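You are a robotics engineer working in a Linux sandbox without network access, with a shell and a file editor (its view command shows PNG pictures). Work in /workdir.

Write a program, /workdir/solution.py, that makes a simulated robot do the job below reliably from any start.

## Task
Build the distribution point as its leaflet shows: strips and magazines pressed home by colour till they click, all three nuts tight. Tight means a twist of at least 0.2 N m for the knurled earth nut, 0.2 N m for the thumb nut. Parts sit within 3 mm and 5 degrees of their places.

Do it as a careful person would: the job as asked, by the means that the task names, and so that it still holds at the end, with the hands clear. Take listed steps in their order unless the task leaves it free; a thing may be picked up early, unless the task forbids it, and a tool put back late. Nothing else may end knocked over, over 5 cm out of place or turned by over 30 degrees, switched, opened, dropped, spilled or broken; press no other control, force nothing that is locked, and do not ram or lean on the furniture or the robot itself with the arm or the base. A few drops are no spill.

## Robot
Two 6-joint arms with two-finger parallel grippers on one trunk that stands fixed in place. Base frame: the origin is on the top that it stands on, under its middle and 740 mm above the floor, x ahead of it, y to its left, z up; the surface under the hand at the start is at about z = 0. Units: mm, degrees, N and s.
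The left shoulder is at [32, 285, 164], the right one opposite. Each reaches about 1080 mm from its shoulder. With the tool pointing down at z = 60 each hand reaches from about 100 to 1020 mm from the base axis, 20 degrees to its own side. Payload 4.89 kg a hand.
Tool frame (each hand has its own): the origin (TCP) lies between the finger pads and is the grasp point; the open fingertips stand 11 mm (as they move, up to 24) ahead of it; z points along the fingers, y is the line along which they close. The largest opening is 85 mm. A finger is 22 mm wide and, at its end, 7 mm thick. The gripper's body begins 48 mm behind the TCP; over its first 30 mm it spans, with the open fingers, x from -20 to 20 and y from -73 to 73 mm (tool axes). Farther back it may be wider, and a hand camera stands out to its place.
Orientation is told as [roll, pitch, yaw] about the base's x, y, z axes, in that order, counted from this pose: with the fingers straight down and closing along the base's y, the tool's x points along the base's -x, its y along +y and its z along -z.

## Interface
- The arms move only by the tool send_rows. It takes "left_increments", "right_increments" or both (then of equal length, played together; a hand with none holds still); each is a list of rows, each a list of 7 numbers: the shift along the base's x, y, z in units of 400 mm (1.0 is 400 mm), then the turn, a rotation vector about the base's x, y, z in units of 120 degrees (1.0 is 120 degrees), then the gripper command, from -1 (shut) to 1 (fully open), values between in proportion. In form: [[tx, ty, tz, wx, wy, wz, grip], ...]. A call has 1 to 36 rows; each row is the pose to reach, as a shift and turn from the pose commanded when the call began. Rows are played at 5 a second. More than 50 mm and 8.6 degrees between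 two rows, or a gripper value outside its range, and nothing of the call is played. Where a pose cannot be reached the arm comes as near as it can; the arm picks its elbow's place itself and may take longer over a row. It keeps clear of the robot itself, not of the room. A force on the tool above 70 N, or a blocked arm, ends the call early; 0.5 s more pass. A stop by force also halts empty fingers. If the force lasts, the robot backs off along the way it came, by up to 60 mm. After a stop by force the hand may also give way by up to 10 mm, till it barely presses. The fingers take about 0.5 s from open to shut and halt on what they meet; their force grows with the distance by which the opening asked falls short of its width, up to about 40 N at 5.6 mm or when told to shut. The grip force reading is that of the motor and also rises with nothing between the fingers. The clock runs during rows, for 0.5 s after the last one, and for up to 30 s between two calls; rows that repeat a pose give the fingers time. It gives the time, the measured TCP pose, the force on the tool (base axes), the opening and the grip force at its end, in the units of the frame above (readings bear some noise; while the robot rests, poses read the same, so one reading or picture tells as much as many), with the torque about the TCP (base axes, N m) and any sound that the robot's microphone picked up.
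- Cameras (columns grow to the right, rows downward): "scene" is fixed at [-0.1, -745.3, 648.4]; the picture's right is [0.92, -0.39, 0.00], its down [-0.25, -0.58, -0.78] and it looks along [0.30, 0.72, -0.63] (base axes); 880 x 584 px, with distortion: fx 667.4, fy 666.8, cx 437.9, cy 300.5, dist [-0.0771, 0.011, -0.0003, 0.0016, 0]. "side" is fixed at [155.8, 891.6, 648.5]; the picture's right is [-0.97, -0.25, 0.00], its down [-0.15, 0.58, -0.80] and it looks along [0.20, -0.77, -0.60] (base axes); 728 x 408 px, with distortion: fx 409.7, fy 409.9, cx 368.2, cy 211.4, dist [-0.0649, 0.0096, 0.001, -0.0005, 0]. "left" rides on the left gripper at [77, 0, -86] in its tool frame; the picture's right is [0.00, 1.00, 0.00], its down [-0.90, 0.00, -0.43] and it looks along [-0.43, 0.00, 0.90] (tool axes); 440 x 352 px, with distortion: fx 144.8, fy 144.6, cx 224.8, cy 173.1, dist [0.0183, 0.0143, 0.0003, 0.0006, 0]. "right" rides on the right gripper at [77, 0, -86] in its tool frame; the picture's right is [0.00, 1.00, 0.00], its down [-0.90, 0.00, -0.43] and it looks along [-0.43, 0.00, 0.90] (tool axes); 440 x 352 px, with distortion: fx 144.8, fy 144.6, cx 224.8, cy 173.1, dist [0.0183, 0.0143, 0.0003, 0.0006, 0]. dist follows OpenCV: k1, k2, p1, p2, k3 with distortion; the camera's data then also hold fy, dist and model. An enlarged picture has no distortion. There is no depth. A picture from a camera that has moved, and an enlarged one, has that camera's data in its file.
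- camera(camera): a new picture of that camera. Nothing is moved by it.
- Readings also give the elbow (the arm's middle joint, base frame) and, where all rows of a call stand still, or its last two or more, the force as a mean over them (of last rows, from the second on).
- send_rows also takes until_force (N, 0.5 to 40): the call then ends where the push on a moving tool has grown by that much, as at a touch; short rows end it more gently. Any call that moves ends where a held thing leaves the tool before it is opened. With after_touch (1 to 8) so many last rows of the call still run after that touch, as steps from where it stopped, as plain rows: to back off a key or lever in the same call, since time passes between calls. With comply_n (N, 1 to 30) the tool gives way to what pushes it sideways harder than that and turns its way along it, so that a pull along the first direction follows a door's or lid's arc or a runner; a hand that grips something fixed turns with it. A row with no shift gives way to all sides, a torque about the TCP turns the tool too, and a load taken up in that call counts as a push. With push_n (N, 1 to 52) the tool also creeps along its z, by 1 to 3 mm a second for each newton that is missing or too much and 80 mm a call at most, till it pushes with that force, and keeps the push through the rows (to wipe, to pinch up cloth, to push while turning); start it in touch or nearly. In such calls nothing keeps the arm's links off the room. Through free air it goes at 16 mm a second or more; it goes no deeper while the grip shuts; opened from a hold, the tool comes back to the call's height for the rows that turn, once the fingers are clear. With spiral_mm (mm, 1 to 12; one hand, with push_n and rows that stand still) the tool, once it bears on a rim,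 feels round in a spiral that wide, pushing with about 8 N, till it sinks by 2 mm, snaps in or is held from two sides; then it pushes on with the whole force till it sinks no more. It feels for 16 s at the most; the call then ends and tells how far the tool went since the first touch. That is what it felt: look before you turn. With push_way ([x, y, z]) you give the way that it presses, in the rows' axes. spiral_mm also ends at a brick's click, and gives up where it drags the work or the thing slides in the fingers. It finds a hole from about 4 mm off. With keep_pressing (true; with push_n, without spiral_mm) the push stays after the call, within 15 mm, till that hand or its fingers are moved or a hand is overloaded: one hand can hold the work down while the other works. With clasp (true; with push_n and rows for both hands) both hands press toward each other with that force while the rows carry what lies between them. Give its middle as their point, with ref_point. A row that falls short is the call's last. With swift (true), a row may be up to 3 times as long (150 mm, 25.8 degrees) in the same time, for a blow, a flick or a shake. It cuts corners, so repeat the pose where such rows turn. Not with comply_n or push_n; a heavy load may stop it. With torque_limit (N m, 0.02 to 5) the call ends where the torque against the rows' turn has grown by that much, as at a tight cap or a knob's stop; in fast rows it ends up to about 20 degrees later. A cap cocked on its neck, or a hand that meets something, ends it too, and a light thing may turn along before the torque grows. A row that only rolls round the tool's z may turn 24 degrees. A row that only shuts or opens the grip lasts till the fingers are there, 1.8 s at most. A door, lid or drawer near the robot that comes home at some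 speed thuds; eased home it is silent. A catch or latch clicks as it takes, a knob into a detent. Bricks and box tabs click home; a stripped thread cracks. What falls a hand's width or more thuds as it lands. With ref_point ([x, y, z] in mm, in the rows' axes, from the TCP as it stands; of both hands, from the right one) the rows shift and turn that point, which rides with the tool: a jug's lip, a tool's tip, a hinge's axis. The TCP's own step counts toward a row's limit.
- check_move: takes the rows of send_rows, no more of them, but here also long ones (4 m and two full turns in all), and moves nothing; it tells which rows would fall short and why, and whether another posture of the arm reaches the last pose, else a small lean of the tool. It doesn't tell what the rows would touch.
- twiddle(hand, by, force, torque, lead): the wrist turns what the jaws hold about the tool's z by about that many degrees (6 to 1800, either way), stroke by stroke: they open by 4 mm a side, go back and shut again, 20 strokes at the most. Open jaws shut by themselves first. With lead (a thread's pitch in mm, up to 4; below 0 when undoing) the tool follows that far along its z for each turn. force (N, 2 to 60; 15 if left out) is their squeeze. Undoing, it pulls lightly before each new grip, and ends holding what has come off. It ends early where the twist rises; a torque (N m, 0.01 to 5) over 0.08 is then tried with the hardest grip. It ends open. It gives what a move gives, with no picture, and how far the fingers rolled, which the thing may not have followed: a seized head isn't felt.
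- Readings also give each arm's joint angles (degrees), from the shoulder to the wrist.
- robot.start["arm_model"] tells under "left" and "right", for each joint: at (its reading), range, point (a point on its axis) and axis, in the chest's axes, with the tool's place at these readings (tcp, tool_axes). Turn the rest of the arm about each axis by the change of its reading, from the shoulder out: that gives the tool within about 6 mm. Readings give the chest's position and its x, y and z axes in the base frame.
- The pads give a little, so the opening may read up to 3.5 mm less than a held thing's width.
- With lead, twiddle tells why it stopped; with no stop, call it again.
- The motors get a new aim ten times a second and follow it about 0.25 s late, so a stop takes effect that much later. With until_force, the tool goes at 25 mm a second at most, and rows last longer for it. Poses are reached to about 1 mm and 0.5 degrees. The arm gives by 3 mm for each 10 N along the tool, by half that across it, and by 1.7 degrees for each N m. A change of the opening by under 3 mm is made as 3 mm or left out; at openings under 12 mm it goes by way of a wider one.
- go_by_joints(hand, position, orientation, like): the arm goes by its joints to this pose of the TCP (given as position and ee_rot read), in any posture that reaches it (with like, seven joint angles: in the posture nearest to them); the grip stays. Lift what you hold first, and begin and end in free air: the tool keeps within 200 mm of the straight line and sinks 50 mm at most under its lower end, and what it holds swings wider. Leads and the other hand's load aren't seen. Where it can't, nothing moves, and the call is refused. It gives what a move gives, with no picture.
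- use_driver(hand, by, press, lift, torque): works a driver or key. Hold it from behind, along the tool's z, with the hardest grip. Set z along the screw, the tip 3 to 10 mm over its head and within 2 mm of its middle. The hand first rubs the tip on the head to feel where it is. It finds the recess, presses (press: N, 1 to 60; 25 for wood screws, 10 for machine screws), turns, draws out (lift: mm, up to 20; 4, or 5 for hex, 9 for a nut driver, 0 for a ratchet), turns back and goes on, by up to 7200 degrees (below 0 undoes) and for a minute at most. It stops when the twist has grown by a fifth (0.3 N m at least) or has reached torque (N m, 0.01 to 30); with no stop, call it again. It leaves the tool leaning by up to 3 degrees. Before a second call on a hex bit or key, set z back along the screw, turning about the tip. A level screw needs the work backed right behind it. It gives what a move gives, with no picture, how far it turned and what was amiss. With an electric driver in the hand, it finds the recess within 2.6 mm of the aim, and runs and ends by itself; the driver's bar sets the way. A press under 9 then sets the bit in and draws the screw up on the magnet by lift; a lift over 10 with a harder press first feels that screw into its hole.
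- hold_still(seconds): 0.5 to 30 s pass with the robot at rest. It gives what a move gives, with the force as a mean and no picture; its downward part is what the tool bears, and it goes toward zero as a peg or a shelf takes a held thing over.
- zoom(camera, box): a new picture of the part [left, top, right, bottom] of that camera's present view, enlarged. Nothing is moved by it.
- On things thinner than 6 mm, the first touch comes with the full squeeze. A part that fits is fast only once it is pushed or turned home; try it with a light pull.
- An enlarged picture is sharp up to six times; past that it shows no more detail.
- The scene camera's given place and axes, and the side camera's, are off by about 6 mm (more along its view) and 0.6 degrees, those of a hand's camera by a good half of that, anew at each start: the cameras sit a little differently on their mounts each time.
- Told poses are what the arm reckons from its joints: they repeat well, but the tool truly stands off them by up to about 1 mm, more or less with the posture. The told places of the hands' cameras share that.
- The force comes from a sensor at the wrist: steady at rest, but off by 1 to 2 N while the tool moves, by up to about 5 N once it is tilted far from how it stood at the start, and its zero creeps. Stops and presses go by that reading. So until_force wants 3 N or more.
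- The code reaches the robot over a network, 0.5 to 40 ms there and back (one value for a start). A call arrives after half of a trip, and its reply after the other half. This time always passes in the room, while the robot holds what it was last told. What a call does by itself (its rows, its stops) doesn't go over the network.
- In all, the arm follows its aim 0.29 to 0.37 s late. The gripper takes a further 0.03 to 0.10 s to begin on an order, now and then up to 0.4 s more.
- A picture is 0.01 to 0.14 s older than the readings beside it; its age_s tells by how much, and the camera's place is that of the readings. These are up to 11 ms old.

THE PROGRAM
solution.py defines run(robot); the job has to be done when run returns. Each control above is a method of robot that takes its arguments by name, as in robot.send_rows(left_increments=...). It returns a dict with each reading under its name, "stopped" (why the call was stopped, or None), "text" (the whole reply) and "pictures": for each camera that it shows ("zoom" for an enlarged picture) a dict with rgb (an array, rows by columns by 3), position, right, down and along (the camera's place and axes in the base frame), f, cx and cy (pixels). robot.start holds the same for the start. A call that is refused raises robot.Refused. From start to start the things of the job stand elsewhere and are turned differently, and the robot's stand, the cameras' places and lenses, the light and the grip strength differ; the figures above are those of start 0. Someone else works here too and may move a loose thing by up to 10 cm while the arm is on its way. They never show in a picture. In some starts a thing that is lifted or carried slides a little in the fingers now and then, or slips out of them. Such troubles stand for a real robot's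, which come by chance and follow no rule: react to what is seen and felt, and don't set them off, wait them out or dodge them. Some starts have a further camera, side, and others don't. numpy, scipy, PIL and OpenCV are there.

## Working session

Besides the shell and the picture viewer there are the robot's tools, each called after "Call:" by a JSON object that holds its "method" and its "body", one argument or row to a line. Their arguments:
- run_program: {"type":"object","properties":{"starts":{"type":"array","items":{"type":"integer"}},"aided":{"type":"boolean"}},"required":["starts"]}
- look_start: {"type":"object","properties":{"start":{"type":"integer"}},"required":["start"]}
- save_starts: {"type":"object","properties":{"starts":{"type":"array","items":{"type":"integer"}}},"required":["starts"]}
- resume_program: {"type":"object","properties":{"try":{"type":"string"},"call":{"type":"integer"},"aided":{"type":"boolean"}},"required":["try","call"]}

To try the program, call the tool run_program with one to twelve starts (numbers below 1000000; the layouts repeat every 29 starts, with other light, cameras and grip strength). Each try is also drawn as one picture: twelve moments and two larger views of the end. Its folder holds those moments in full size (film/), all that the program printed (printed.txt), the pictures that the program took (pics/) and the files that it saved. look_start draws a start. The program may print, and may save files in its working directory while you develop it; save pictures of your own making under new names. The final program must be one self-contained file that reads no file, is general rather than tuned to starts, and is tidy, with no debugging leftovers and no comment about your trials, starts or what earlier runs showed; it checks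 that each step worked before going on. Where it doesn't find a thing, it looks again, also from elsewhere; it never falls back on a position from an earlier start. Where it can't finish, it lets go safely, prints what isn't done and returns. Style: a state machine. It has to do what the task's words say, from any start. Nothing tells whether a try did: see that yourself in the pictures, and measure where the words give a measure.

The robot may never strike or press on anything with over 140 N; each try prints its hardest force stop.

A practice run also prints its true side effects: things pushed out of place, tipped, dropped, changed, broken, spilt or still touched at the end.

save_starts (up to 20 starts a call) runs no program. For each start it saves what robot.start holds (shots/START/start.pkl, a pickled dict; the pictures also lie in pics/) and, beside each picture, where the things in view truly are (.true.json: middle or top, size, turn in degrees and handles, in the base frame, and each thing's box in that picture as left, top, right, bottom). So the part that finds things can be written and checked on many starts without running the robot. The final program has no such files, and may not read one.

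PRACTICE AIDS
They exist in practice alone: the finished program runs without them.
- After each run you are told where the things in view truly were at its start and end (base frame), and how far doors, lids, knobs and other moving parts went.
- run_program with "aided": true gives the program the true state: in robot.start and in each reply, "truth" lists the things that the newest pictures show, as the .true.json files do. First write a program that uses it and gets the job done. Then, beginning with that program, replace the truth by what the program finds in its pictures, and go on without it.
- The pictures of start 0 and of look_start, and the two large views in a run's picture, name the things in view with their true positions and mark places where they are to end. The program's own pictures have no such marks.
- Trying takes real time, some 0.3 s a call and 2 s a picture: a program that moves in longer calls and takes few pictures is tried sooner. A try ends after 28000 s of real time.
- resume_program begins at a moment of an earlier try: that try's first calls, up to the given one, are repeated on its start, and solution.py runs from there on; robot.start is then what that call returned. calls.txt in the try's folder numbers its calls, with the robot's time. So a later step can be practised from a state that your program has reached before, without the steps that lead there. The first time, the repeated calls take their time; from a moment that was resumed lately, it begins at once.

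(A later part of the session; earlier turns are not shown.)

```bash
cd /workdir; cat > lay.py <<'E'
import json,glob,pickle
for s in range(32):
    th={}
    cams=[]
    for c in ['scene','side','left','right']:
        try:
            for t in json.load(open(f'shots/{s}/pics/000_{c}.true.json'))['things']:
                if 'size' not in t: print('??',s,t); continue
                th[(t['name'],tuple(t['centre']))]=t
            cams.append(c)
        except FileNotFoundError: pass
    st=pickle.load(open(f'shots/{s}/start.pkl','rb'))
    print('== ',s,cams,[round(x) for x in st['left_position']],[round(x) for x in st['right_position']], st['pictures']['left']['f'], st['pictures']['left']['rgb'].shape, st['pictures']['scene']['position'].round(), st['pictures']['scene']['f'],st['pictures']['scene']['rgb'].shape)
    out={}
    for k in sorted(th):
        t=th[k]; out.setdefault(t['name'],[]).append(f"({t['centre'][0]:.0f},{t['centre'][1]:.0f} y{t['yaw']:.0f}{' T%d'%t['tilt'] if t['tilt'] else ''})")
    print('   ', '; '.join(f"{n.split()[-1]} {''.join(v)}" for n,v in out.items()))
E
python3 lay.py > layouts.txt; cat layouts.txt
```

```text
==  0 ['scene', 'side', 'left', 'right'] [530, 187, 380] [513, -282, 272] 144.8 (352, 440, 3) [  -0. -745.  648.] 667.4 (584, 880, 3)
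    magazine (201,-259 y9)(250,-378 y160 T90)(295,-198 y12); grommet (413,-28 y-111)(428,-139 y-69); cover (280,391 y147); case (280,115 y-90); leaflet (588,117 y-90); bar (351,-311 y-60); nut (445,23 y-93); strip (124,-95 y31 T90)(254,-92 y-90)(329,-95 y-98); nut (420,85 y-108)(445,139 y150)
==  1 ['scene', 'side', 'left', 'right'] [583, 175, 293] [653, -282, 292] 144.8 (352, 440, 3) [ 478. -832.  684.] 609.7 (584, 880, 3)
    magazine (227,-261 y10)(377,-294 y-5)(387,-437 y-150 T90); grommet (133,36 y124)(496,-134 y-36); cover (283,363 y-141); case (312,66 y-96); leaflet (631,94 y-90); bar (419,-240 y23); nut (474,-55 y70); strip (155,-186 y169 T90)(261,-141 y-98)(419,-138 y-78); nut (470,42 y-123)(472,213 y-125)
==  2 ['scene', 'side', 'left', 'right'] [545, 135, 284] [553, -494, 286] 144.8 (352, 440, 3) [ 376. -576. 1013.] 620.6 (584, 880, 3)
    magazine (198,-212 y-3)(300,-388 y-12 T90)(328,-290 y2); grommet (487,-21 y75)(568,-286 y8); cover (306,380 y23); case (304,94 y-103); leaflet (626,65 y-90); bar (431,-392 y-28); nut (339,-73 y-101); strip (229,-119 y93 T90)(315,-185 y-101)(401,-182 y-101); nut (489,167 y-28)(490,48 y-179)
==  3 ['scene', 'side', 'left', 'right'] [388, -20, 374] [470, -447, 363] 144.8 (352, 440, 3) [298. 623. 813.] 745.3 (584, 880, 3)
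    magazine (236,-449 y22 T90)(316,-368 y-2)(449,-369 y157 T90); grommet (235,-176 y70)(493,-132 y-124); cover (236,231 y156); case (330,-35 y-90); leaflet (626,-35 y-90); bar (205,-338 y124); nut (389,-205 y71); strip (136,-146 y-179 T90)(317,-257 y-102)(441,-261 y-6 T90); nut (461,65 y56)(468,-63 y123)
==  4 ['scene', 'side', 'left', 'right'] [466, 94, 367] [509, -394, 335] 144.8 (352, 440, 3) [  21.   85. 1168.] 690.1 (584, 880, 3)
    magazine (301,-299 y6)(317,-235 y7)(419,-393 y-80 T90); grommet (355,-147 y-11)(455,-249 y-153); cover (359,358 y-117); case (319,78 y-94); leaflet (629,64 y-91); bar (178,-295 y-147); nut (477,-75 y62); strip (119,-62 y91 T90)(229,-111 y21 T90)(416,-131 y-75); nut (473,148 y-105)(491,-2 y-83)
==  5 ['scene', 'side', 'left', 'right'] [542, 146, 369] [526, -280, 331] 144.8 (352, 440, 3) [149. 884. 677.] 558.3 (584, 880, 3)
    magazine (161,-265 y7)(256,-188 y2)(308,-370 y-108 T90); grommet (375,-312 y-163)(404,-59 y-71); cover (284,390 y66); case (260,115 y-92); leaflet (578,84 y-91); bar (403,-154 y-63); nut (399,13 y74); strip (151,-90 y-177 T90)(256,-85 y-79)(344,-107 y-88); nut (400,193 y-130)(407,109 y107)
==  6 ['scene', 'side', 'left', 'right'] [561, -20, 312] [480, -396, 306] 144.8 (352, 440, 3) [ -341. -1040.   883.] 745.3 (584, 880, 3)
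    magazine (269,-467 y175 T90)(301,-402 y10)(318,-334 y3); grommet (494,-353 y-150)(553,-359 y-180); cover (332,253 y179); case (321,-44 y-92); leaflet (625,6 y-92); bar (75,-71 y43); nut (470,-78 y-106); strip (149,-179 y-94)(344,-230 y-97)(399,-242 y-100); nut (338,109 y-2)(477,8 y-47)
==  7 ['scene', 'side', 'left', 'right'] [612, 55, 283] [653, -282, 283] 144.8 (352, 440, 3) [381. 785. 750.] 660.8 (584, 880, 3)
    magazine (245,-333 y14)(285,-445 y-70 T90)(407,-274 y31); grommet (152,2 y70)(473,125 y-116); cover (274,382 y-174); case (330,65 y-90); leaflet (631,73 y-89); bar (126,-261 y-167); nut (477,-49 y87); strip (165,-158 y90 T90)(275,-180 y141 T90)(444,-113 y164 T90); nut (477,187 y-153)(481,62 y76)
==  8 ['scene', 'side', 'left', 'right'] [536, 164, 357] [569, -370, 274] 144.8 (352, 440, 3) [ -92.  315. 1453.] 745.3 (584, 880, 3)
    magazine (208,-323 y0 T90)(285,-257 y13)(424,-413 y13 T90); grommet (85,-42 y122)(528,-258 y-42); cover (295,373 y-89); case (281,104 y59); leaflet (626,65 y-90); bar (411,-272 y143); nut (463,-40 y-101); strip (243,-141 y-85)(294,-151 y-81)(414,-146 y2 T90); nut (484,146 y-47)(485,55 y101)
==  9 ['scene', 'side', 'left', 'right'] [625, 176, 299] [588, -258, 283] 144.8 (352, 440, 3) [-332. -743. 1595.] 745.3 (584, 880, 3)
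    magazine (273,-278 y0)(311,-433 y84 T90)(384,-326 y0); grommet (475,-42 y-6)(479,-334 y-37); cover (358,356 y136); case (323,86 y-91); leaflet (619,70 y-89); bar (472,20 y46); nut (470,-109 y-133); strip (217,-107 y141 T90)(311,-138 y-97)(366,-122 y-79); nut (457,169 y-116)(477,88 y86)
==  10 ['scene', 'side', 'left', 'right'] [502, 250, 350] [632, -234, 307] 144.8 (352, 440, 3) [ 71. 867. 664.] 562.4 (584, 880, 3)
    magazine (244,-353 y-47 T90)(262,-187 y4)(279,-232 y0); grommet (379,-51 y155)(432,-176 y151); cover (323,402 y-127); case (216,117 y160); leaflet (576,115 y-90); bar (412,-128 y-165); nut (409,68 y14); strip (144,-118 y-112)(275,-89 y-93)(329,-91 y-83); nut (407,-5 y-170)(444,201 y68)
?? 11 {'name': 'white kit box right lid wing', 'centre': [258.0, -920.0, 1.0], 'handles': [[275.0, -907.0, 1.0]], 'moves': 'turns', 'axis': [0.0, -1.0, 0.0], 'pivot': [238.0, -923.0, 1.0], 'now': 0.0, 'shut_open': [90.0, 0.0]}
?? 11 {'name': 'white kit box right lid wing', 'centre': [258.0, -920.0, 1.0], 'handles': [[275.0, -907.0, 1.0]], 'moves': 'turns', 'axis': [0.0, -1.0, 0.0], 'pivot': [238.0, -923.0, 1.0], 'now': 0.0, 'shut_open': [90.0, 0.0], 'box': [454, 384, 517, 431]}
?? 11 {'name': 'white kit box right lid wing', 'centre': [258.0, -920.0, 1.0], 'handles': [[275.0, -907.0, 1.0]], 'moves': 'turns', 'axis': [0.0, -1.0, 0.0], 'pivot': [238.0, -923.0, 1.0], 'now': 0.0, 'shut_open': [90.0, 0.0]}
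?? 11 {'name': 'white kit box right lid wing', 'centre': [258.0, -920.0, 1.0], 'handles': [[275.0, -907.0, 1.0]], 'moves': 'turns', 'axis': [0.0, -1.0, 0.0], 'pivot': [238.0, -923.0, 1.0], 'now': 0.0, 'shut_open': [90.0, 0.0], 'box': [150, 102, 211, 119]}
==  11 ['scene', 'side', 'left', 'right'] [560, -32, 339] [320, -794, 380] 144.8 (352, 440, 3) [376. 616. 695.] 691.5 (584, 880, 3)
    magazine (194,-574 y-12)(236,-352 y94 T90)(289,-481 y152 T90); grommet (148,-293 y-156)(485,-470 y-55); cover (350,139 y-148); case (319,-135 y-88); leaflet (629,-203 y-90); bar (403,-493 y-2); nut (492,-302 y-140); strip (171,-196 y99 T90)(308,-342 y-89)(397,-345 y-35 T90); nut (448,-170 y84)(477,-60 y-53)
==  12 ['scene', 'side', 'left', 'right'] [617, 82, 299] [515, -482, 339] 144.8 (352, 440, 3) [367. 815. 750.] 680.8 (584, 880, 3)
    magazine (306,-455 y-179 T90)(329,-329 y-42)(334,-247 y-2 T90); grommet (401,-159 y-7)(464,-140 y-168); cover (363,333 y65); case (303,59 y-92); leaflet (637,76 y-90); bar (191,-300 y-145); nut (489,-72 y65); strip (212,-159 y141 T90)(306,-136 y-88)(346,-148 y-89); nut (445,-5 y-119)(477,147 y136)
==  13 ['scene', 'side', 'left', 'right'] [525, 198, 322] [496, -261, 344] 144.8 (352, 440, 3) [ -222. -1055.  1387.] 745.3 (584, 880, 3)
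    magazine (204,-353 y131 T90)(224,-199 y174 T90)(229,-259 y8); grommet (116,39 y-27)(352,-187 y-39); cover (349,435 y174); case (291,163 y-81); leaflet (585,108 y-91); bar (507,-197 y96); nut (416,-94 y-72); strip (59,-131 y51 T90)(220,-98 y125 T90)(359,-52 y-78); nut (422,-40 y159)(433,221 y-128)
?? 14 {'name': 'white kit box right lid wing', 'centre': [259.0, -920.0, 1.0], 'handles': [[275.0, -907.0, 1.0]], 'moves': 'turns', 'axis': [0.0, -1.0, 0.0], 'pivot': [238.0, -923.0, 1.0], 'now': 0.0, 'shut_open': [90.0, 0.0], 'box': [226, 561, 275, 610]}
?? 14 {'name': 'white kit box right lid wing', 'centre': [259.0, -920.0, 1.0], 'handles': [[275.0, -907.0, 1.0]], 'moves': 'turns', 'axis': [0.0, -1.0, 0.0], 'pivot': [238.0, -923.0, 1.0], 'now': 0.0, 'shut_open': [90.0, 0.0], 'box': [499, 90, 528, 126]}
?? 14 {'name': 'white kit box right lid wing', 'centre': [259.0, -920.0, 1.0], 'handles': [[275.0, -907.0, 1.0]], 'moves': 'turns', 'axis': [0.0, -1.0, 0.0], 'pivot': [238.0, -923.0, 1.0], 'now': 0.0, 'shut_open': [90.0, 0.0]}
?? 14 {'name': 'white kit box right lid wing', 'centre': [259.0, -920.0, 1.0], 'handles': [[275.0, -907.0, 1.0]], 'moves': 'turns', 'axis': [0.0, -1.0, 0.0], 'pivot': [238.0, -923.0, 1.0], 'now': 0.0, 'shut_open': [90.0, 0.0], 'box': [191, 147, 254, 163]}
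==  14 ['scene', 'side', 'left', 'right'] [559, -55, 322] [208, -917, 301] 144.8 (352, 440, 3) [ 590. -893. 1072.] 643.0 (584, 880, 3)
    magazine (262,-433 y1)(311,-518 y-23)(407,-638 y174 T90); grommet (280,-597 y-84)(326,-363 y29); cover (188,177 y-90); case (296,-79 y-5); leaflet (628,-133 y-91); bar (532,-543 y20); nut (453,-195 y-65); strip (90,-175 y-98 T90)(259,-267 y-97)(386,-341 y-87); nut (389,-236 y89)(458,-72 y12)
==  15 ['scene', 'side', 'left', 'right'] [388, 26, 379] [441, -477, 366] 144.8 (352, 440, 3) [  58. -890.  670.] 638.9 (584, 880, 3)
    magazine (359,-492 y-63 T90)(386,-341 y2)(413,-389 y-8); grommet (176,-356 y132)(506,-138 y-81); cover (257,271 y-162); case (310,-4 y-105); leaflet (626,-35 y-90); bar (458,-198 y23); nut (468,-142 y97); strip (93,-82 y7 T90)(308,-227 y-93)(364,-249 y-86 T90); nut (470,-72 y15)(481,44 y-87)
?? 16 {'name': 'white kit box lid flap', 'centre': [150.0, -1111.0, 1.0], 'handles': [[150.0, -1096.0, 1.0]], 'moves': 'turns', 'axis': [1.0, 0.0, 0.0], 'pivot': [150.0, -1133.0, 1.0], 'now': 0.0, 'shut_open': [90.0, 0.0], 'box': [312, 158, 372, 185]}
?? 16 {'name': 'white kit box lid flap', 'centre': [150.0, -1111.0, 1.0], 'handles': [[150.0, -1096.0, 1.0]], 'moves': 'turns', 'axis': [1.0, 0.0, 0.0], 'pivot': [150.0, -1133.0, 1.0], 'now': 0.0, 'shut_open': [90.0, 0.0], 'box': [482, 351, 523, 401]}
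?? 16 {'name': 'white kit box lid flap', 'centre': [150.0, -1111.0, 1.0], 'handles': [[150.0, -1096.0, 1.0]], 'moves': 'turns', 'axis': [1.0, 0.0, 0.0], 'pivot': [150.0, -1133.0, 1.0], 'now': 0.0, 'shut_open': [90.0, 0.0]}
?? 16 {'name': 'white kit box lid flap', 'centre': [150.0, -1111.0, 1.0], 'handles': [[150.0, -1096.0, 1.0]], 'moves': 'turns', 'axis': [1.0, 0.0, 0.0], 'pivot': [150.0, -1133.0, 1.0], 'now': 0.0, 'shut_open': [90.0, 0.0], 'box': [139, 77, 167, 142]}
==  16 ['scene', 'side', 'left', 'right'] [386, -40, 340] [208, -914, 366] 144.8 (352, 440, 3) [578.  85. 926.] 576.8 (584, 880, 3)
    magazine (215,-820 y-18)(265,-932 y-113 T90)(273,-746 y-13); grommet (372,-777 y-179)(489,-568 y-153); cover (230,-152 y-122); case (306,-429 y-88); bar (559,-758 y-42); nut (472,-517 y58); tray (385,85 y-93); strip (183,-596 y-89)(298,-632 y94 T90)(401,-641 y-133 T90); nut (482,-371 y47)(486,-297 y-128)
==  17 ['scene', 'side', 'left', 'right'] [467, 86, 345] [627, -319, 329] 144.8 (352, 440, 3) [435. 743. 782.] 622.4 (584, 880, 3)
    magazine (96,-162 y93 T90)(246,-405 y-135 T90)(343,-308 y-7); grommet (439,-301 y-11)(453,76 y115); cover (372,360 y-165); case (276,50 y1); leaflet (626,65 y-90); bar (474,-162 y-11); nut (436,-58 y-116); strip (173,-156 y-88 T90)(236,-157 y-99)(361,-191 y86 T90); nut (440,23 y-50)(457,206 y-33)
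?? 18 {'name': 'white kit box lid flap', 'centre': [150.0, -811.0, 1.0], 'handles': [[150.0, -796.0, 1.0]], 'moves': 'turns', 'axis': [1.0, 0.0, 0.0], 'pivot': [150.0, -833.0, 1.0], 'now': 0.0, 'shut_open': [90.0, 0.0], 'box': [664, 110, 750, 169]}
?? 18 {'name': 'white kit box lid flap', 'centre': [150.0, -811.0, 1.0], 'handles': [[150.0, -796.0, 1.0]], 'moves': 'turns', 'axis': [1.0, 0.0, 0.0], 'pivot': [150.0, -833.0, 1.0], 'now': 0.0, 'shut_open': [90.0, 0.0], 'box': [222, 402, 303, 431]}
?? 18 {'name': 'white kit box lid flap', 'centre': [150.0, -811.0, 1.0], 'handles': [[150.0, -796.0, 1.0]], 'moves': 'turns', 'axis': [1.0, 0.0, 0.0], 'pivot': [150.0, -833.0, 1.0], 'now': 0.0, 'shut_open': [90.0, 0.0]}
?? 18 {'name': 'white kit box lid flap', 'centre': [150.0, -811.0, 1.0], 'handles': [[150.0, -796.0, 1.0]], 'moves': 'turns', 'axis': [1.0, 0.0, 0.0], 'pivot': [150.0, -833.0, 1.0], 'now': 0.0, 'shut_open': [90.0, 0.0], 'box': [214, 92, 230, 154]}
==  18 ['scene', 'side', 'left', 'right'] [386, -39, 333] [169, -809, 350] 144.8 (352, 440, 3) [-166.  202.  985.] 745.3 (584, 880, 3)
    magazine (155,-568 y1 T90)(303,-486 y-8)(306,-436 y4); grommet (156,-277 y-165)(487,-24 y-45); cover (289,145 y-1); case (344,-136 y-89); leaflet (629,-153 y-93); bar (100,-222 y81); nut (461,-279 y-75); strip (210,-370 y-89)(265,-324 y-86)(435,-356 y178 T90); nut (479,-196 y-99)(485,-90 y-142)
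?? 19 {'name': 'white kit box lid flap', 'centre': [150.0, -911.0, 1.0], 'handles': [[150.0, -896.0, 1.0]], 'moves': 'turns', 'axis': [1.0, 0.0, 0.0], 'pivot': [150.0, -933.0, 1.0], 'now': 0.0, 'shut_open': [90.0, 0.0]}
?? 19 {'name': 'white kit box right lid wing', 'centre': [259.0, -1020.0, 1.0], 'handles': [[275.0, -1007.0, 1.0]], 'moves': 'turns', 'axis': [0.0, -1.0, 0.0], 'pivot': [238.0, -1023.0, 1.0], 'now': 0.0, 'shut_open': [90.0, 0.0]}
?? 19 {'name': 'white kit box lid flap', 'centre': [150.0, -911.0, 1.0], 'handles': [[150.0, -896.0, 1.0]], 'moves': 'turns', 'axis': [1.0, 0.0, 0.0], 'pivot': [150.0, -933.0, 1.0], 'now': 0.0, 'shut_open': [90.0, 0.0], 'box': [422, 68, 466, 88]}
?? 19 {'name': 'white kit box right lid wing', 'centre': [259.0, -1020.0, 1.0], 'handles': [[275.0, -1007.0, 1.0]], 'moves': 'turns', 'axis': [0.0, -1.0, 0.0], 'pivot': [238.0, -1023.0, 1.0], 'now': 0.0, 'shut_open': [90.0, 0.0], 'box': [413, 45, 432, 66]}
?? 19 {'name': 'white kit box lid flap', 'centre': [150.0, -911.0, 1.0], 'handles': [[150.0, -896.0, 1.0]], 'moves': 'turns', 'axis': [1.0, 0.0, 0.0], 'pivot': [150.0, -933.0, 1.0], 'now': 0.0, 'shut_open': [90.0, 0.0]}
?? 19 {'name': 'white kit box right lid wing', 'centre': [259.0, -1020.0, 1.0], 'handles': [[275.0, -1007.0, 1.0]], 'moves': 'turns', 'axis': [0.0, -1.0, 0.0], 'pivot': [238.0, -1023.0, 1.0], 'now': 0.0, 'shut_open': [90.0, 0.0]}
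?? 19 {'name': 'white kit box lid flap', 'centre': [150.0, -911.0, 1.0], 'handles': [[150.0, -896.0, 1.0]], 'moves': 'turns', 'axis': [1.0, 0.0, 0.0], 'pivot': [150.0, -933.0, 1.0], 'now': 0.0, 'shut_open': [90.0, 0.0], 'box': [220, 75, 238, 143]}
?? 19 {'name': 'white kit box right lid wing', 'centre': [259.0, -1020.0, 1.0], 'handles': [[275.0, -1007.0, 1.0]], 'moves': 'turns', 'axis': [0.0, -1.0, 0.0], 'pivot': [238.0, -1023.0, 1.0], 'now': 0.0, 'shut_open': [90.0, 0.0], 'box': [162, 144, 219, 158]}
==  19 ['scene', 'side', 'left', 'right'] [386, -42, 361] [208, -919, 343] 144.8 (352, 440, 3) [  328. -1115.   892.] 699.0 (584, 880, 3)
    magazine (176,-621 y-178 T90)(332,-558 y27)(347,-672 y16 T90); grommet (474,-496 y-133)(476,-408 y-160); cover (295,69 y-71); case (287,-236 y-82); bar (582,-487 y-16); nut (467,-334 y65); strip (211,-469 y65 T90)(293,-438 y-94)(419,-468 y-88); nut (430,-256 y104)(443,-198 y104)
==  20 ['scene', 'side', 'left', 'right'] [384, -58, 294] [388, -500, 292] 144.8 (352, 440, 3) [  -83. -1046.   805.] 745.3 (584, 880, 3)
    magazine (179,-641 y-5)(314,-698 y1)(429,-742 y-94 T90); grommet (324,-760 y78)(494,-353 y-13); cover (245,-1 y-177); case (278,-313 y-74); leaflet (631,-351 y-90); bar (505,-771 y93); nut (498,-393 y-5); tray (385,185 y-93); strip (181,-540 y-159 T90)(315,-555 y-76)(410,-532 y-80); nut (434,-379 y74)(479,-197 y173)
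==  21 ['scene', 'side', 'left', 'right'] [550, 111, 296] [538, -455, 342] 144.8 (352, 440, 3) [ 293.  802. 1303.] 693.7 (584, 880, 3)
    magazine (318,-414 y-86 T90)(351,-238 y8)(375,-316 y-11); grommet (138,-197 y-55)(256,-105 y-156); cover (353,356 y-52); case (330,65 y-90); leaflet (627,75 y-93); bar (211,-350 y-35); nut (462,-33 y-84); strip (163,-96 y139 T90)(321,-119 y-82)(414,-121 y-48 T90); nut (469,48 y-126)(487,153 y116)
==  22 ['scene', 'side', 'left', 'right'] [474, -24, 295] [455, -605, 350] 144.8 (352, 440, 3) [539. 616. 787.] 745.3 (584, 880, 3)
    magazine (271,-474 y-16 T90)(294,-340 y0)(331,-384 y-6); grommet (196,-38 y75)(483,-362 y139); cover (226,228 y74); case (324,-50 y-88); leaflet (621,-103 y-87); bar (220,-304 y178); nut (466,-94 y47); strip (135,-145 y-74 T90)(300,-241 y-94)(448,-245 y-70); nut (423,109 y174)(477,-30 y129)
==  23 ['scene', 'side', 'left', 'right'] [534, 172, 382] [603, -408, 279] 144.8 (352, 440, 3) [  76.  267. 1118.] 590.0 (584, 880, 3)
    magazine (224,-262 y5)(235,-367 y-36 T90)(425,-334 y-25 T90); grommet (276,-54 y-4)(473,203 y53); cover (298,361 y88); case (317,98 y-77); leaflet (626,95 y-92); bar (458,-253 y23); nut (486,-67 y30); strip (140,-48 y-108)(264,-150 y-62)(408,-107 y-68); nut (471,-1 y164)(492,153 y86)
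==  24 ['scene', 'side', 'left', 'right'] [612, 194, 302] [596, -381, 362] 144.8 (352, 440, 3) [   38. -1193.  1382.] 745.3 (584, 880, 3)
    magazine (225,-408 y-64 T90)(249,-296 y-8)(391,-258 y-2); grommet (425,-432 y-151)(491,-249 y-11); cover (329,368 y-118); case (300,94 y-99); leaflet (626,65 y-90); bar (431,-113 y-138); nut (434,-193 y38); strip (213,-119 y128 T90)(306,-132 y-106)(366,-148 y-86); nut (465,7 y23)(496,78 y72)
==  25 ['scene', 'side', 'left', 'right'] [560, 34, 342] [476, -540, 329] 144.8 (352, 440, 3) [584. 662. 698.] 745.3 (584, 880, 3)
    magazine (305,-340 y1)(306,-392 y-10)(429,-461 y15); grommet (257,-491 y-165)(444,103 y-23); cover (160,203 y-8); case (330,-35 y-90); leaflet (629,-1 y-90); bar (547,-296 y20); nut (478,-132 y167); strip (151,-114 y121 T90)(305,-224 y-95)(401,-256 y-2 T90); nut (474,-47 y-142)(485,21 y-7)
==  26 ['scene', 'side', 'left', 'right'] [540, 151, 368] [620, -434, 320] 144.8 (352, 440, 3) [292. 855. 819.] 652.3 (584, 880, 3)
    magazine (247,-378 y-16 T90)(293,-292 y-7)(305,-240 y1); grommet (442,-289 y102)(456,-140 y-48); cover (349,362 y-35); case (199,89 y-6); leaflet (618,56 y-89); bar (593,-214 y-169); nut (396,56 y99); strip (183,-134 y152 T90)(335,-143 y-85)(402,-82 y-85); nut (476,101 y85)(484,155 y101)
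==  27 ['scene', 'side', 'left', 'right'] [528, 192, 357] [512, -229, 360] 144.8 (352, 440, 3) [ 198. 1168.  892.] 745.3 (584, 880, 3)
    magazine (228,-197 y6)(231,-249 y4)(309,-433 y26 T90); grommet (318,-310 y111)(418,10 y-67); cover (325,391 y4); case (206,112 y-94); leaflet (577,127 y-93); bar (40,-167 y3); nut (369,-92 y32); strip (118,-114 y88 T90)(224,-95 y-107)(300,-81 y-89); nut (364,134 y88)(367,255 y122)
==  28 ['scene', 'side', 'left', 'right'] [383, -64, 309] [465, -491, 375] 144.8 (352, 440, 3) [  32. -912.  660.] 618.3 (584, 880, 3)
    magazine (244,-316 y67 T90)(277,-516 y76 T90)(349,-405 y-2); grommet (473,-228 y173)(530,-301 y-136); cover (244,214 y149); case (301,-45 y179); leaflet (616,43 y-88); bar (455,-391 y139); nut (481,-174 y-79); strip (123,-252 y70 T90)(333,-261 y-115)(413,-224 y-105); nut (468,-70 y113)(472,29 y97)
==  29 ['scene', 'side', 'left', 'right'] [544, 136, 368] [513, -282, 272] 144.8 (352, 440, 3) [566. 767. 745.] 681.6 (584, 880, 3)
    magazine (201,-259 y9)(250,-378 y160 T90)(295,-198 y12); grommet (413,-28 y-111)(428,-139 y-69); cover (280,391 y147); case (280,115 y-90); leaflet (588,117 y-90); bar (351,-311 y-60); nut (445,23 y-93); strip (124,-95 y31 T90)(254,-92 y-90)(329,-95 y-98); nut (420,85 y-108)(445,139 y150)
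==  30 ['scene', 'side', 'left', 'right'] [465, 96, 358] [653, -282, 272] 144.8 (352, 440, 3) [ 539. 1128.  902.] 745.3 (584, 880, 3)
    magazine (227,-261 y10)(377,-294 y-5)(387,-437 y-150 T90); grommet (133,36 y124)(496,-134 y-36); cover (283,363 y-141); case (312,66 y-96); leaflet (631,94 y-90); bar (419,-240 y23); nut (474,-55 y70); strip (155,-186 y169 T90)(261,-141 y-98)(419,-138 y-78); nut (470,42 y-123)(472,213 y-125)
==  31 ['scene', 'side', 'left', 'right'] [474, 37, 294] [467, -394, 357] 144.8 (352, 440, 3) [151. 829. 735.] 592.7 (584, 880, 3)
    magazine (198,-212 y-3)(300,-388 y-12 T90)(328,-290 y2); grommet (487,-21 y75)(568,-286 y8); cover (306,380 y23); case (304,94 y-103); leaflet (626,65 y-90); bar (431,-392 y-28); nut (339,-73 y-101); strip (229,-119 y93 T90)(315,-185 y-101)(401,-182 y-101); nut (489,167 y-28)(490,48 y-179)
```

```bash
cd /workdir; mkdir -p dev; cat > dev/base.py <<'E'
import numpy as np, cv2, json, pickle
from scipy.spatial.transform import Rotation as Rot
R0 = np.array([[-1.,0,0],[0,1,0],[0,0,-1]])
def rot_of(rpy): return Rot.from_euler('xyz', rpy, degrees=True).as_matrix() @ R0
class Arm:
    def __init__(s, robot, side):
        s.robot=robot; s.side=side; s.last=robot.start
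        s.p=np.array(robot.start[side+'_position']); s.R=rot_of(robot.start[side+'_ee_rot']); s.g=1.0
    def go(s,p=None,R=None,g=None,step=45,**kw):
        p=s.p if p is None else np.array(p,float); R=s.R if R is None else R; g=s.g if g is None else g
        rv=Rot.from_matrix(R@s.R.T).as_rotvec(degrees=True); d=p-s.p
        n=max(1,int(np.ceil(max(np.linalg.norm(d)/step,np.linalg.norm(rv)/8))))
        rows=[list(d*(i+1)/n/400)+list(rv*(i+1)/n/120)+[g] for i in range(n)]
        rows+=[rows[-1]]*2
        r=s.robot.send_rows(**{s.side+'_increments':[[float(x) for x in r] for r in rows]},**kw)
        s.p=p;s.R=R;s.g=g;s.last=r
        return r
def save(name,pic):
    cv2.imwrite(name+'.png',pic['rgb'][:,:,::-1])
    pickle.dump(pic,open(name+'.pkl','wb'))
E
cat dev/base.py > solution.py; cat >> solution.py <<'E'
def run(robot):
    import time,os
    print(os.getcwd())
    L=Arm(robot,'left'); Rr=Arm(robot,'right')
    r=L.go([430,117,330],rot_of([0,-25,0]))
    print(r['text']); print(r.keys(), r['pictures'].keys())
    r=robot.camera(camera='left'); print(r['text']); print(r.keys())
    t=time.time()
    z=robot.zoom(camera='left',box=[110,60,340,240]); print(z['text'],time.time()-t)
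    print({k:(v.shape if k=='rgb' else v) for k,v in z['pictures']['zoom'].items()})
    for i,b in enumerate([[130,80,230,160],[220,80,320,160],[130,140,230,220],[220,140,320,220]]):
        z=robot.zoom(camera='left',box=b)
        print({k:(v.shape if k=='rgb' else v) for k,v in z['pictures']['zoom'].items()})
    z=robot.zoom(camera='scene',box=[440,40,680,300])
    print({k:(v.shape if k=='rgb' else v) for k,v in z['pictures']['zoom'].items()})
    z=robot.zoom(camera='scene',box=[305,175,470,310])
    z=robot.zoom(camera='side',box=[340,180,450,270])
E
```

```text
(no output)
```

Call:
{"method": "run_program", "body": {
  "starts": [0]
}}

```text
start 0: the program ran to its end; ended at 2 s after 10 calls; force stops 0; side effects: none; picture: runs/003_start0/film.png
truly, at the start (base frame, mm): distribution case middle [280.0, 115.0, 49.0], turned -90.0 degrees; cable grommet middle [413.0, -28.0, 10.0], turned -111.0 degrees; cable grommet middle [428.0, -139.0, 10.0], turned -69.0 degrees; earth bar middle [351.0, -311.0, 6.0], turned -60.0 degrees; case cover middle [280.0, 391.0, 38.0], turned 147.0 degrees; terminal strip middle [329.0, -95.0, 16.0], turned -98.0 degrees; arrester magazine middle [201.0, -259.0, 14.0], turned 9.0 degrees; terminal strip middle [124.0, -95.0, 10.0], turned 31.0 degrees; arrester magazine middle [295.0, -198.0, 14.0], turned 12.0 degrees; terminal strip middle [254.0, -92.0, 16.0], turned -90.0 degrees; arrester magazine middle [250.0, -378.0, 11.0], turned 160.0 degrees; knurled earth nut middle [445.0, 23.0, 8.0], turned -93.0 degrees; thumb nut middle [445.0, 139.0, 8.0], turned 150.0 degrees; thumb nut middle [420.0, 85.0, 8.0], turned -108.0 degrees; distribution point leaflet middle [588.0, 117.0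, 133.0], turned -90.0 degrees
truly, at the end (base frame, mm): distribution case middle [280.0, 115.0, 49.0], turned -90.0 degrees; cable grommet middle [413.0, -28.0, 10.0], turned -111.0 degrees; cable grommet middle [428.0, -139.0, 10.0], turned -69.0 degrees; earth bar middle [351.0, -311.0, 6.0], turned -60.0 degrees; case cover middle [280.0, 391.0, 38.0], turned 147.0 degrees; terminal strip middle [329.0, -95.0, 16.0], turned -98.0 degrees; arrester magazine middle [201.0, -259.0, 14.0], turned 9.0 degrees; terminal strip middle [124.0, -95.0, 10.0], turned 31.0 degrees; arrester magazine middle [295.0, -198.0, 14.0], turned 12.0 degrees; terminal strip middle [254.0, -92.0, 16.0], turned -90.0 degrees; arrester magazine middle [250.0, -378.0, 11.0], turned 160.0 degrees; knurled earth nut middle [445.0, 23.0, 8.0], turned -93.0 degrees; thumb nut middle [445.0, 139.0, 8.0], turned 150.0 degrees; thumb nut middle [420.0, 85.0, 8.0], turned -108.0 degrees; distribution point leaflet middle [588.0, 117.0, 133.0], turned -90.0 degrees
ht_force: [0.1, 0.1, 0.1]
right_mean force: [0.16, -0.01, -0.01]
right_moment: [-0.01, 0.02, 0.0]
right_width: 85.3
right_finger_force: 0.2
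right_joint angles: [0.5, -4.1, 0.0, 105.0, 100.9, 90.0, 0.5]
right_elbow: [29.1, -413.1, 588.0]
left joints allow a turn about the tool's z of: [200.0, -140.0]
chest position: [-0.1, -0.1, 164.0]
chest axes: [[1.0, 0.0, 0.0], [0.0, 1.0, 0.0], [0.0, 0.0, 1.0]]
dict_keys(['stopped', 'text', 'time_s', 'left_position', 'left_ee_rot', 'left_force', 'left_mean force', 'left_moment', 'left_width', 'left_finger_force', 'left_joint angles', 'left_elbow', 'right_position', 'right_ee_rot', 'right_force', 'right_mean force', 'right_moment', 'right_width', 'right_finger_force', 'right_joint angles', 'right_elbow', "left joints allow a turn about the tool's z of", 'chest position', 'chest axes', 'pictures']) dict_keys([])
taken
dict_keys(['stopped', 'text', 'taken', 'pictures'])
1.95 times; it has an f, cx and cy of its own 0.49387145042419434
{'position': array([322.9, 116.8, 374. ]), 'right': array([-0.0031,  1.    ,  0.0016]), 'down': array([0.6343, 0.0008, 0.773 ]), 'along': array([ 0.773 ,  0.0033, -0.6343]), 'f': 281.8, 'cx': 219.8, 'cy': 218.9, 'age_s': 0.079, 'rgb': (351, 440, 3)}
{'position': array([322.9, 116.8, 374. ]), 'right': array([-0.0031,  1.    ,  0.0016]), 'down': array([0.6343, 0.0008, 0.773 ]), 'along': array([ 0.773 ,  0.0033, -0.6343]), 'f': 639.8, 'cx': 416.0, 'cy': 408.0, 'age_s': 0.085, 'rgb': (351, 440, 3)}
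{'position': array([322.9, 116.8, 374. ]), 'right': array([-0.0031,  1.    ,  0.0015]), 'down': array([0.6344, 0.0008, 0.773 ]), 'along': array([ 0.773 ,  0.0033, -0.6344]), 'f': 639.8, 'cx': 22.5, 'cy': 408.0, 'age_s': 0.069, 'rgb': (351, 440, 3)}
{'position': array([322.9, 116.8, 374. ]), 'right': array([-0.0031,  1.    ,  0.0015]), 'down': array([0.6344, 0.0008, 0.7729]), 'along': array([ 0.7729,  0.0033, -0.6344]), 'f': 634.8, 'cx': 414.5, 'cy': 145.1, 'age_s': 0.075, 'rgb': (351, 440, 3)}
{'position': array([322.9, 116.8, 374. ]), 'right': array([-0.0031,  1.    ,  0.0015]), 'down': array([0.6344, 0.0008, 0.7729]), 'along': array([ 0.7729,  0.0033, -0.6344]), 'f': 634.8, 'cx': 24.1, 'cy': 145.1, 'age_s': 0.082, 'rgb': (351, 440, 3)}
{'position': array([-1.000e-01, -7.453e+02,  6.484e+02]), 'right': array([ 0.9203, -0.3912,  0.    ]), 'down': array([-0.246 , -0.5788, -0.7774]), 'along': array([ 0.3041,  0.7155, -0.629 ]), 'f': 1457.6, 'cx': 168.2, 'cy': 581.1, 'age_s': 0.098, 'rgb': (580, 880, 3)}
```

```bash
cd /workdir; ls -R runs/003_start0; cat runs/003_start0/printed.txt | head -40; cat runs/003_start0/calls.txt
```

```text
runs/003_start0:
calls.txt
film
film.png
pics
printed.txt
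solution.py

runs/003_start0/film:
00_0s.png
01_0s.png
02_0s.png
03_0s.png
04_0s.png
05_0s.png
06_2s.png
07_2s.png
08_2s.png
09_2s.png
10_2s.png
11_2s.png

runs/003_start0/pics:
000_left.json
000_left.png
000_right.json
000_right.png
000_scene.json
000_scene.png
000_side.json
000_side.png
002_left.json
002_left.png
003_zoom.json
003_zoom.png
004_zoom.json
004_zoom.png
005_zoom.json
005_zoom.png
006_zoom.json
006_zoom.png
007_zoom.json
007_zoom.png
008_zoom.json
008_zoom.png
009_zoom.json
009_zoom.png
010_zoom.json
010_zoom.png
/workdir/runs/003_start0
time_s: 1.9
left_position: [429.5, 117.8, 329.7]
left_ee_rot: [0.1, -25.2, 0.1]
left_force: [0.0, -0.6, -0.7]
left_mean force: [0.14, -0.39, -0.9]
left_moment: [0.06, -0.04, 0.05]
left_width: 85.3
left_finger_force: 0.0
left_joint angles: [29.3, -13.4, 0.0, 113.2, 122.0, 102.1, 27.0]
left_elbow: [-29.0, 462.1, 576.9]
right_position: [513.0, -281.8, 272.0]
right_ee_rot: [0.0, 0.0, 0.0]
right_force: [0.1, 0.1, 0.1]
right_mean force: [0.16, -0.01, -0.01]
right_moment: [-0.01, 0.02, 0.0]
right_width: 85.3
right_finger_force: 0.2
right_joint angles: [0.5, -4.1, 0.0, 105.0, 100.9, 90.0, 0.5]
right_elbow: [29.1, -413.1, 588.0]
left joints allow a turn about the tool's z of: [200.0, -140.0]
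chest position: [-0.1, -0.1, 164.0]
chest axes: [[1.0, 0.0, 0.0], [0.0, 1.0, 0.0], [0.0, 0.0, 1.0]]
dict_keys(['stopped', 'text', 'time_s', 'left_position', 'left_ee_rot', 'left_force', 'left_mean force', 'left_moment', 'left_width', 'left_finger_force', 'left_joint angles', 'left_elbow', 'right_position', 'right_ee_rot', 'right_force', 'right_mean force', 'right_moment', 'right_width', 'right_finger_force', 'right_joint angles', 'right_elbow', "left joints allow a turn about the tool's z of", 'chest position', 'chest axes', 'pictures']) dict_keys([])
taken
dict_keys(['stopped', 'text', 'taken', 'pictures'])
1.95 times; it has an f, cx and cy of its own 0.49387145042419434
{'position': array([322.9, 116.8, 374. ]), 'right': array([-0.0031,  1.    ,  0.0016]), 'down': array([0.6343, 0.0008, 0.773 ]), 'along': array([ 0.773 ,  0.0033, -0.6343]), 'f': 281.8, 'cx': 219.8, 'cy': 218.9, 'age_s': 0.079, 'rgb': (351, 440, 3)}
{'position': array([322.9, 116.8, 374. ]), 'right': array([-0.0031,  1.    ,  0.0016]), 'down': array([0.6343, 0.0008, 0.773 ]), 'along': array([ 0.773 ,  0.0033, -0.6343]), 'f': 639.8, 'cx': 416.0, 'cy': 408.0, 'age_s': 0.085, 'rgb': (351, 440, 3)}
{'position': array([322.9, 116.8, 374. ]), 'right': array([-0.0031,  1.    ,  0.0015]), 'down': array([0.6344, 0.0008, 0.773 ]), 'along': array([ 0.773 ,  0.0033, -0.6344]), 'f': 639.8, 'cx': 22.5, 'cy': 408.0, 'age_s': 0.069, 'rgb': (351, 440, 3)}
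{'position': array([322.9, 116.8, 374. ]), 'right': array([-0.0031,  1.    ,  0.0015]), 'down': array([0.6344, 0.0008, 0.7729]), 'along': array([ 0.7729,  0.0033, -0.6344]), 'f': 634.8, 'cx': 414.5, 'cy': 145.1, 'age_s': 0.075, 'rgb': (351, 440, 3)}
{'position': array([322.9, 116.8, 374. ]), 'right': array([-0.0031,  1.    ,  0.0015]), 'down': array([0.6344, 0.0008, 0.7729]), 'along': array([ 0.7729,  0.0033, -0.6344]), 'f': 634.8, 'cx': 24.1, 'cy': 145.1, 'age_s': 0.082, 'rgb': (351, 440, 3)}
{'position': array([-1.000e-01, -7.453e+02,  6.484e+02]), 'right': array([ 0.9203, -0.3912,  0.    ]), 'down': array([-0.246 , -0.5788, -0.7774]), 'along': array([ 0.3041,  0.7155, -0.629 ]), 'f': 1457.6, 'cx': 168.2, 'cy': 581.1, 'age_s': 0.098, 'rgb': (580, 880, 3)}
1 1.9 s send_rows
2 2.0 s camera
3 2.0 s zoom
4 2.0 s zoom
5 2.1 s zoom
6 2.1 s zoom
7 2.2 s zoom
8 2.2 s zoom
9 2.3 s zoom
10 2.3 s zoom
```

View /workdir/runs/003_start0/pics/003_zoom.png

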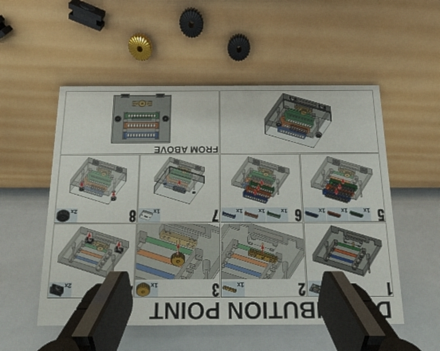

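View /workdir/runs/003_start0/pics/008_zoom.png

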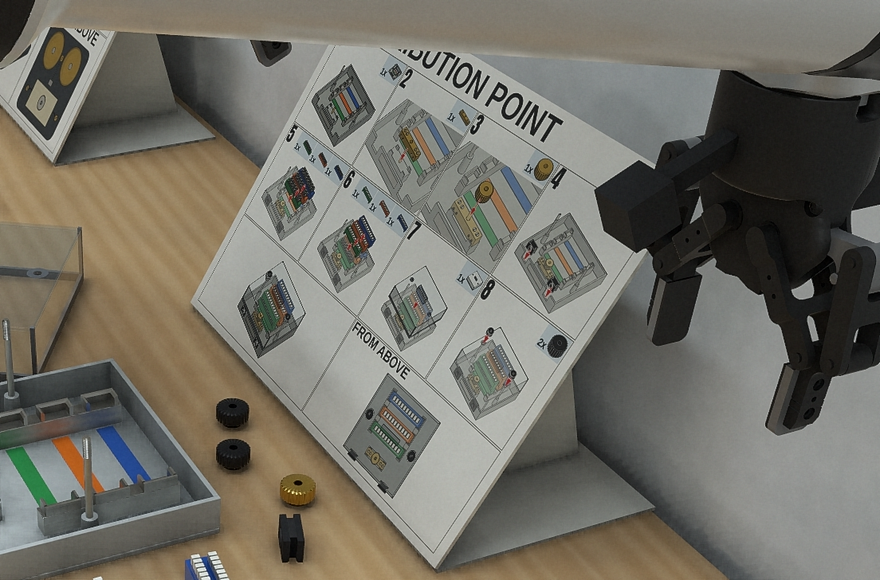

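View /workdir/runs/003_start0/pics/009_zoom.png

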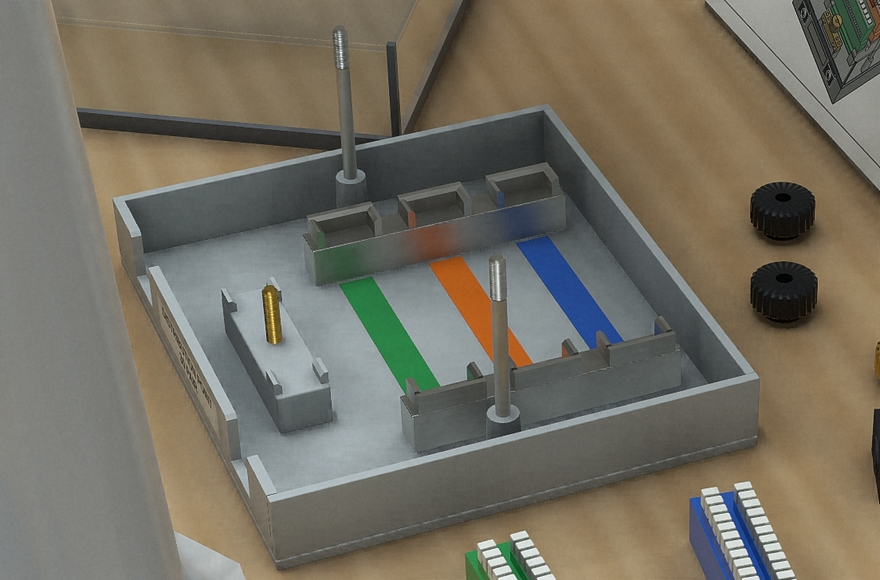

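```bash
cd /workdir; cat >> dev/base.py <<'E'
def mosaic(robot,cam,box,mag=6,W=440,H=352):
    w,h=W/mag,H/mag
    nx=int(np.ceil((box[2]-box[0])/(w-2))); ny=int(np.ceil((box[3]-box[1])/(h-2)))
    pics=[]
    for j in range(ny):
        for i in range(nx):
            l=box[0]+i*(w-2); t=box[1]+j*(h-2)
            pics.append(robot.zoom(camera=cam,box=[int(l),int(t),int(l+w),int(t+h)])['pictures']['zoom'])
    f=np.median([p['f'] for p in pics])
    x0=min(-p['cx']*f/p['f'] for p in pics); y0=min(-p['cy']*f/p['f'] for p in pics)
    x1=max((p['rgb'].shape[1]-p['cx'])*f/p['f'] for p in pics); y1=max((p['rgb'].shape[0]-p['cy'])*f/p['f'] for p in pics)
    out=np.zeros((int(y1-y0),int(x1-x0),3),np.uint8)
    for p in pics:
        k=f/p['f']; M=np.array([[k,0,-p['cx']*k-x0],[0,k,-p['cy']*k-y0]])
        w_=cv2.warpAffine(p['rgb'],M,out.shape[1::-1],flags=cv2.INTER_CUBIC)
        m=cv2.warpAffine(np.full(p['rgb'].shape[:2],255,np.uint8),M,out.shape[1::-1])==255
        out[m]=w_[m]
    q=dict(pics[0]); q.update(rgb=out,f=f,cx=-x0,cy=-y0); return q
E
cat dev/base.py > solution.py; cat >> solution.py <<'E'
def run(robot):
    L=Arm(robot,'left'); Rr=Arm(robot,'right')
    L.go([450,200,330],rot_of([0,-25,0]))
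    r=L.go([500,215,230],rot_of([0,-35,0]))
    q=mosaic(robot,'left',[130,60,340,215]); q['rgb']=q['rgb'][::-1,::-1].copy(); save('leafA',q)
    r=L.go([500,20,230],rot_of([0,-35,0]))
    q=mosaic(robot,'left',[130,60,340,215]); q['rgb']=q['rgb'][::-1,::-1].copy(); save('leafB',q)
    L.go([400,115,300],rot_of([0,0,0]))
    L.go([280,115,170],rot_of([0,0,0]))
    q=mosaic(robot,'left',[150,80,300,200]); save('caseA',q)
E
```

```text
(no output)
```

Call:
{"method": "run_program", "body": {
  "starts": [0]
}}

```text
start 0: the program ran to its end; ended at 11 s after 32 calls; force stops 0; side effects: none; picture: runs/004_start0/film.png
truly, at the start (base frame, mm): distribution case middle [280.0, 115.0, 49.0], turned -90.0 degrees; cable grommet middle [413.0, -28.0, 10.0], turned -111.0 degrees; cable grommet middle [428.0, -139.0, 10.0], turned -69.0 degrees; earth bar middle [351.0, -311.0, 6.0], turned -60.0 degrees; case cover middle [280.0, 391.0, 38.0], turned 147.0 degrees; terminal strip middle [329.0, -95.0, 16.0], turned -98.0 degrees; arrester magazine middle [201.0, -259.0, 14.0], turned 9.0 degrees; terminal strip middle [124.0, -95.0, 10.0], turned 31.0 degrees; arrester magazine middle [295.0, -198.0, 14.0], turned 12.0 degrees; terminal strip middle [254.0, -92.0, 16.0], turned -90.0 degrees; arrester magazine middle [250.0, -378.0, 11.0], turned 160.0 degrees; knurled earth nut middle [445.0, 23.0, 8.0], turned -93.0 degrees; thumb nut middle [445.0, 139.0, 8.0], turned 150.0 degrees; thumb nut middle [420.0, 85.0, 8.0], turned -108.0 degrees; distribution point leaflet middle [588.0, 117.0, 133.0], turned -90.0 degrees
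truly, at the end (base frame, mm): distribution case middle [280.0, 115.0, 49.0], turned -90.0 degrees; cable grommet middle [413.0, -28.0, 10.0], turned -111.0 degrees; cable grommet middle [428.0, -139.0, 10.0], turned -69.0 degrees; earth bar middle [351.0, -311.0, 6.0], turned -60.0 degrees; case cover middle [280.0, 391.0, 38.0], turned 147.0 degrees; terminal strip middle [329.0, -95.0, 16.0], turned -98.0 degrees; arrester magazine middle [201.0, -259.0, 14.0], turned 9.0 degrees; terminal strip middle [124.0, -95.0, 10.0], turned 31.0 degrees; arrester magazine middle [295.0, -198.0, 14.0], turned 12.0 degrees; terminal strip middle [254.0, -92.0, 16.0], turned -90.0 degrees; arrester magazine middle [250.0, -378.0, 11.0], turned 160.0 degrees; knurled earth nut middle [445.0, 23.0, 8.0], turned -93.0 degrees; thumb nut middle [445.0, 139.0, 8.0], turned 150.0 degrees; thumb nut middle [420.0, 85.0, 8.0], turned -108.0 degrees; distribution point leaflet middle [588.0, 117.0, 133.0], turned -90.0 degrees
```

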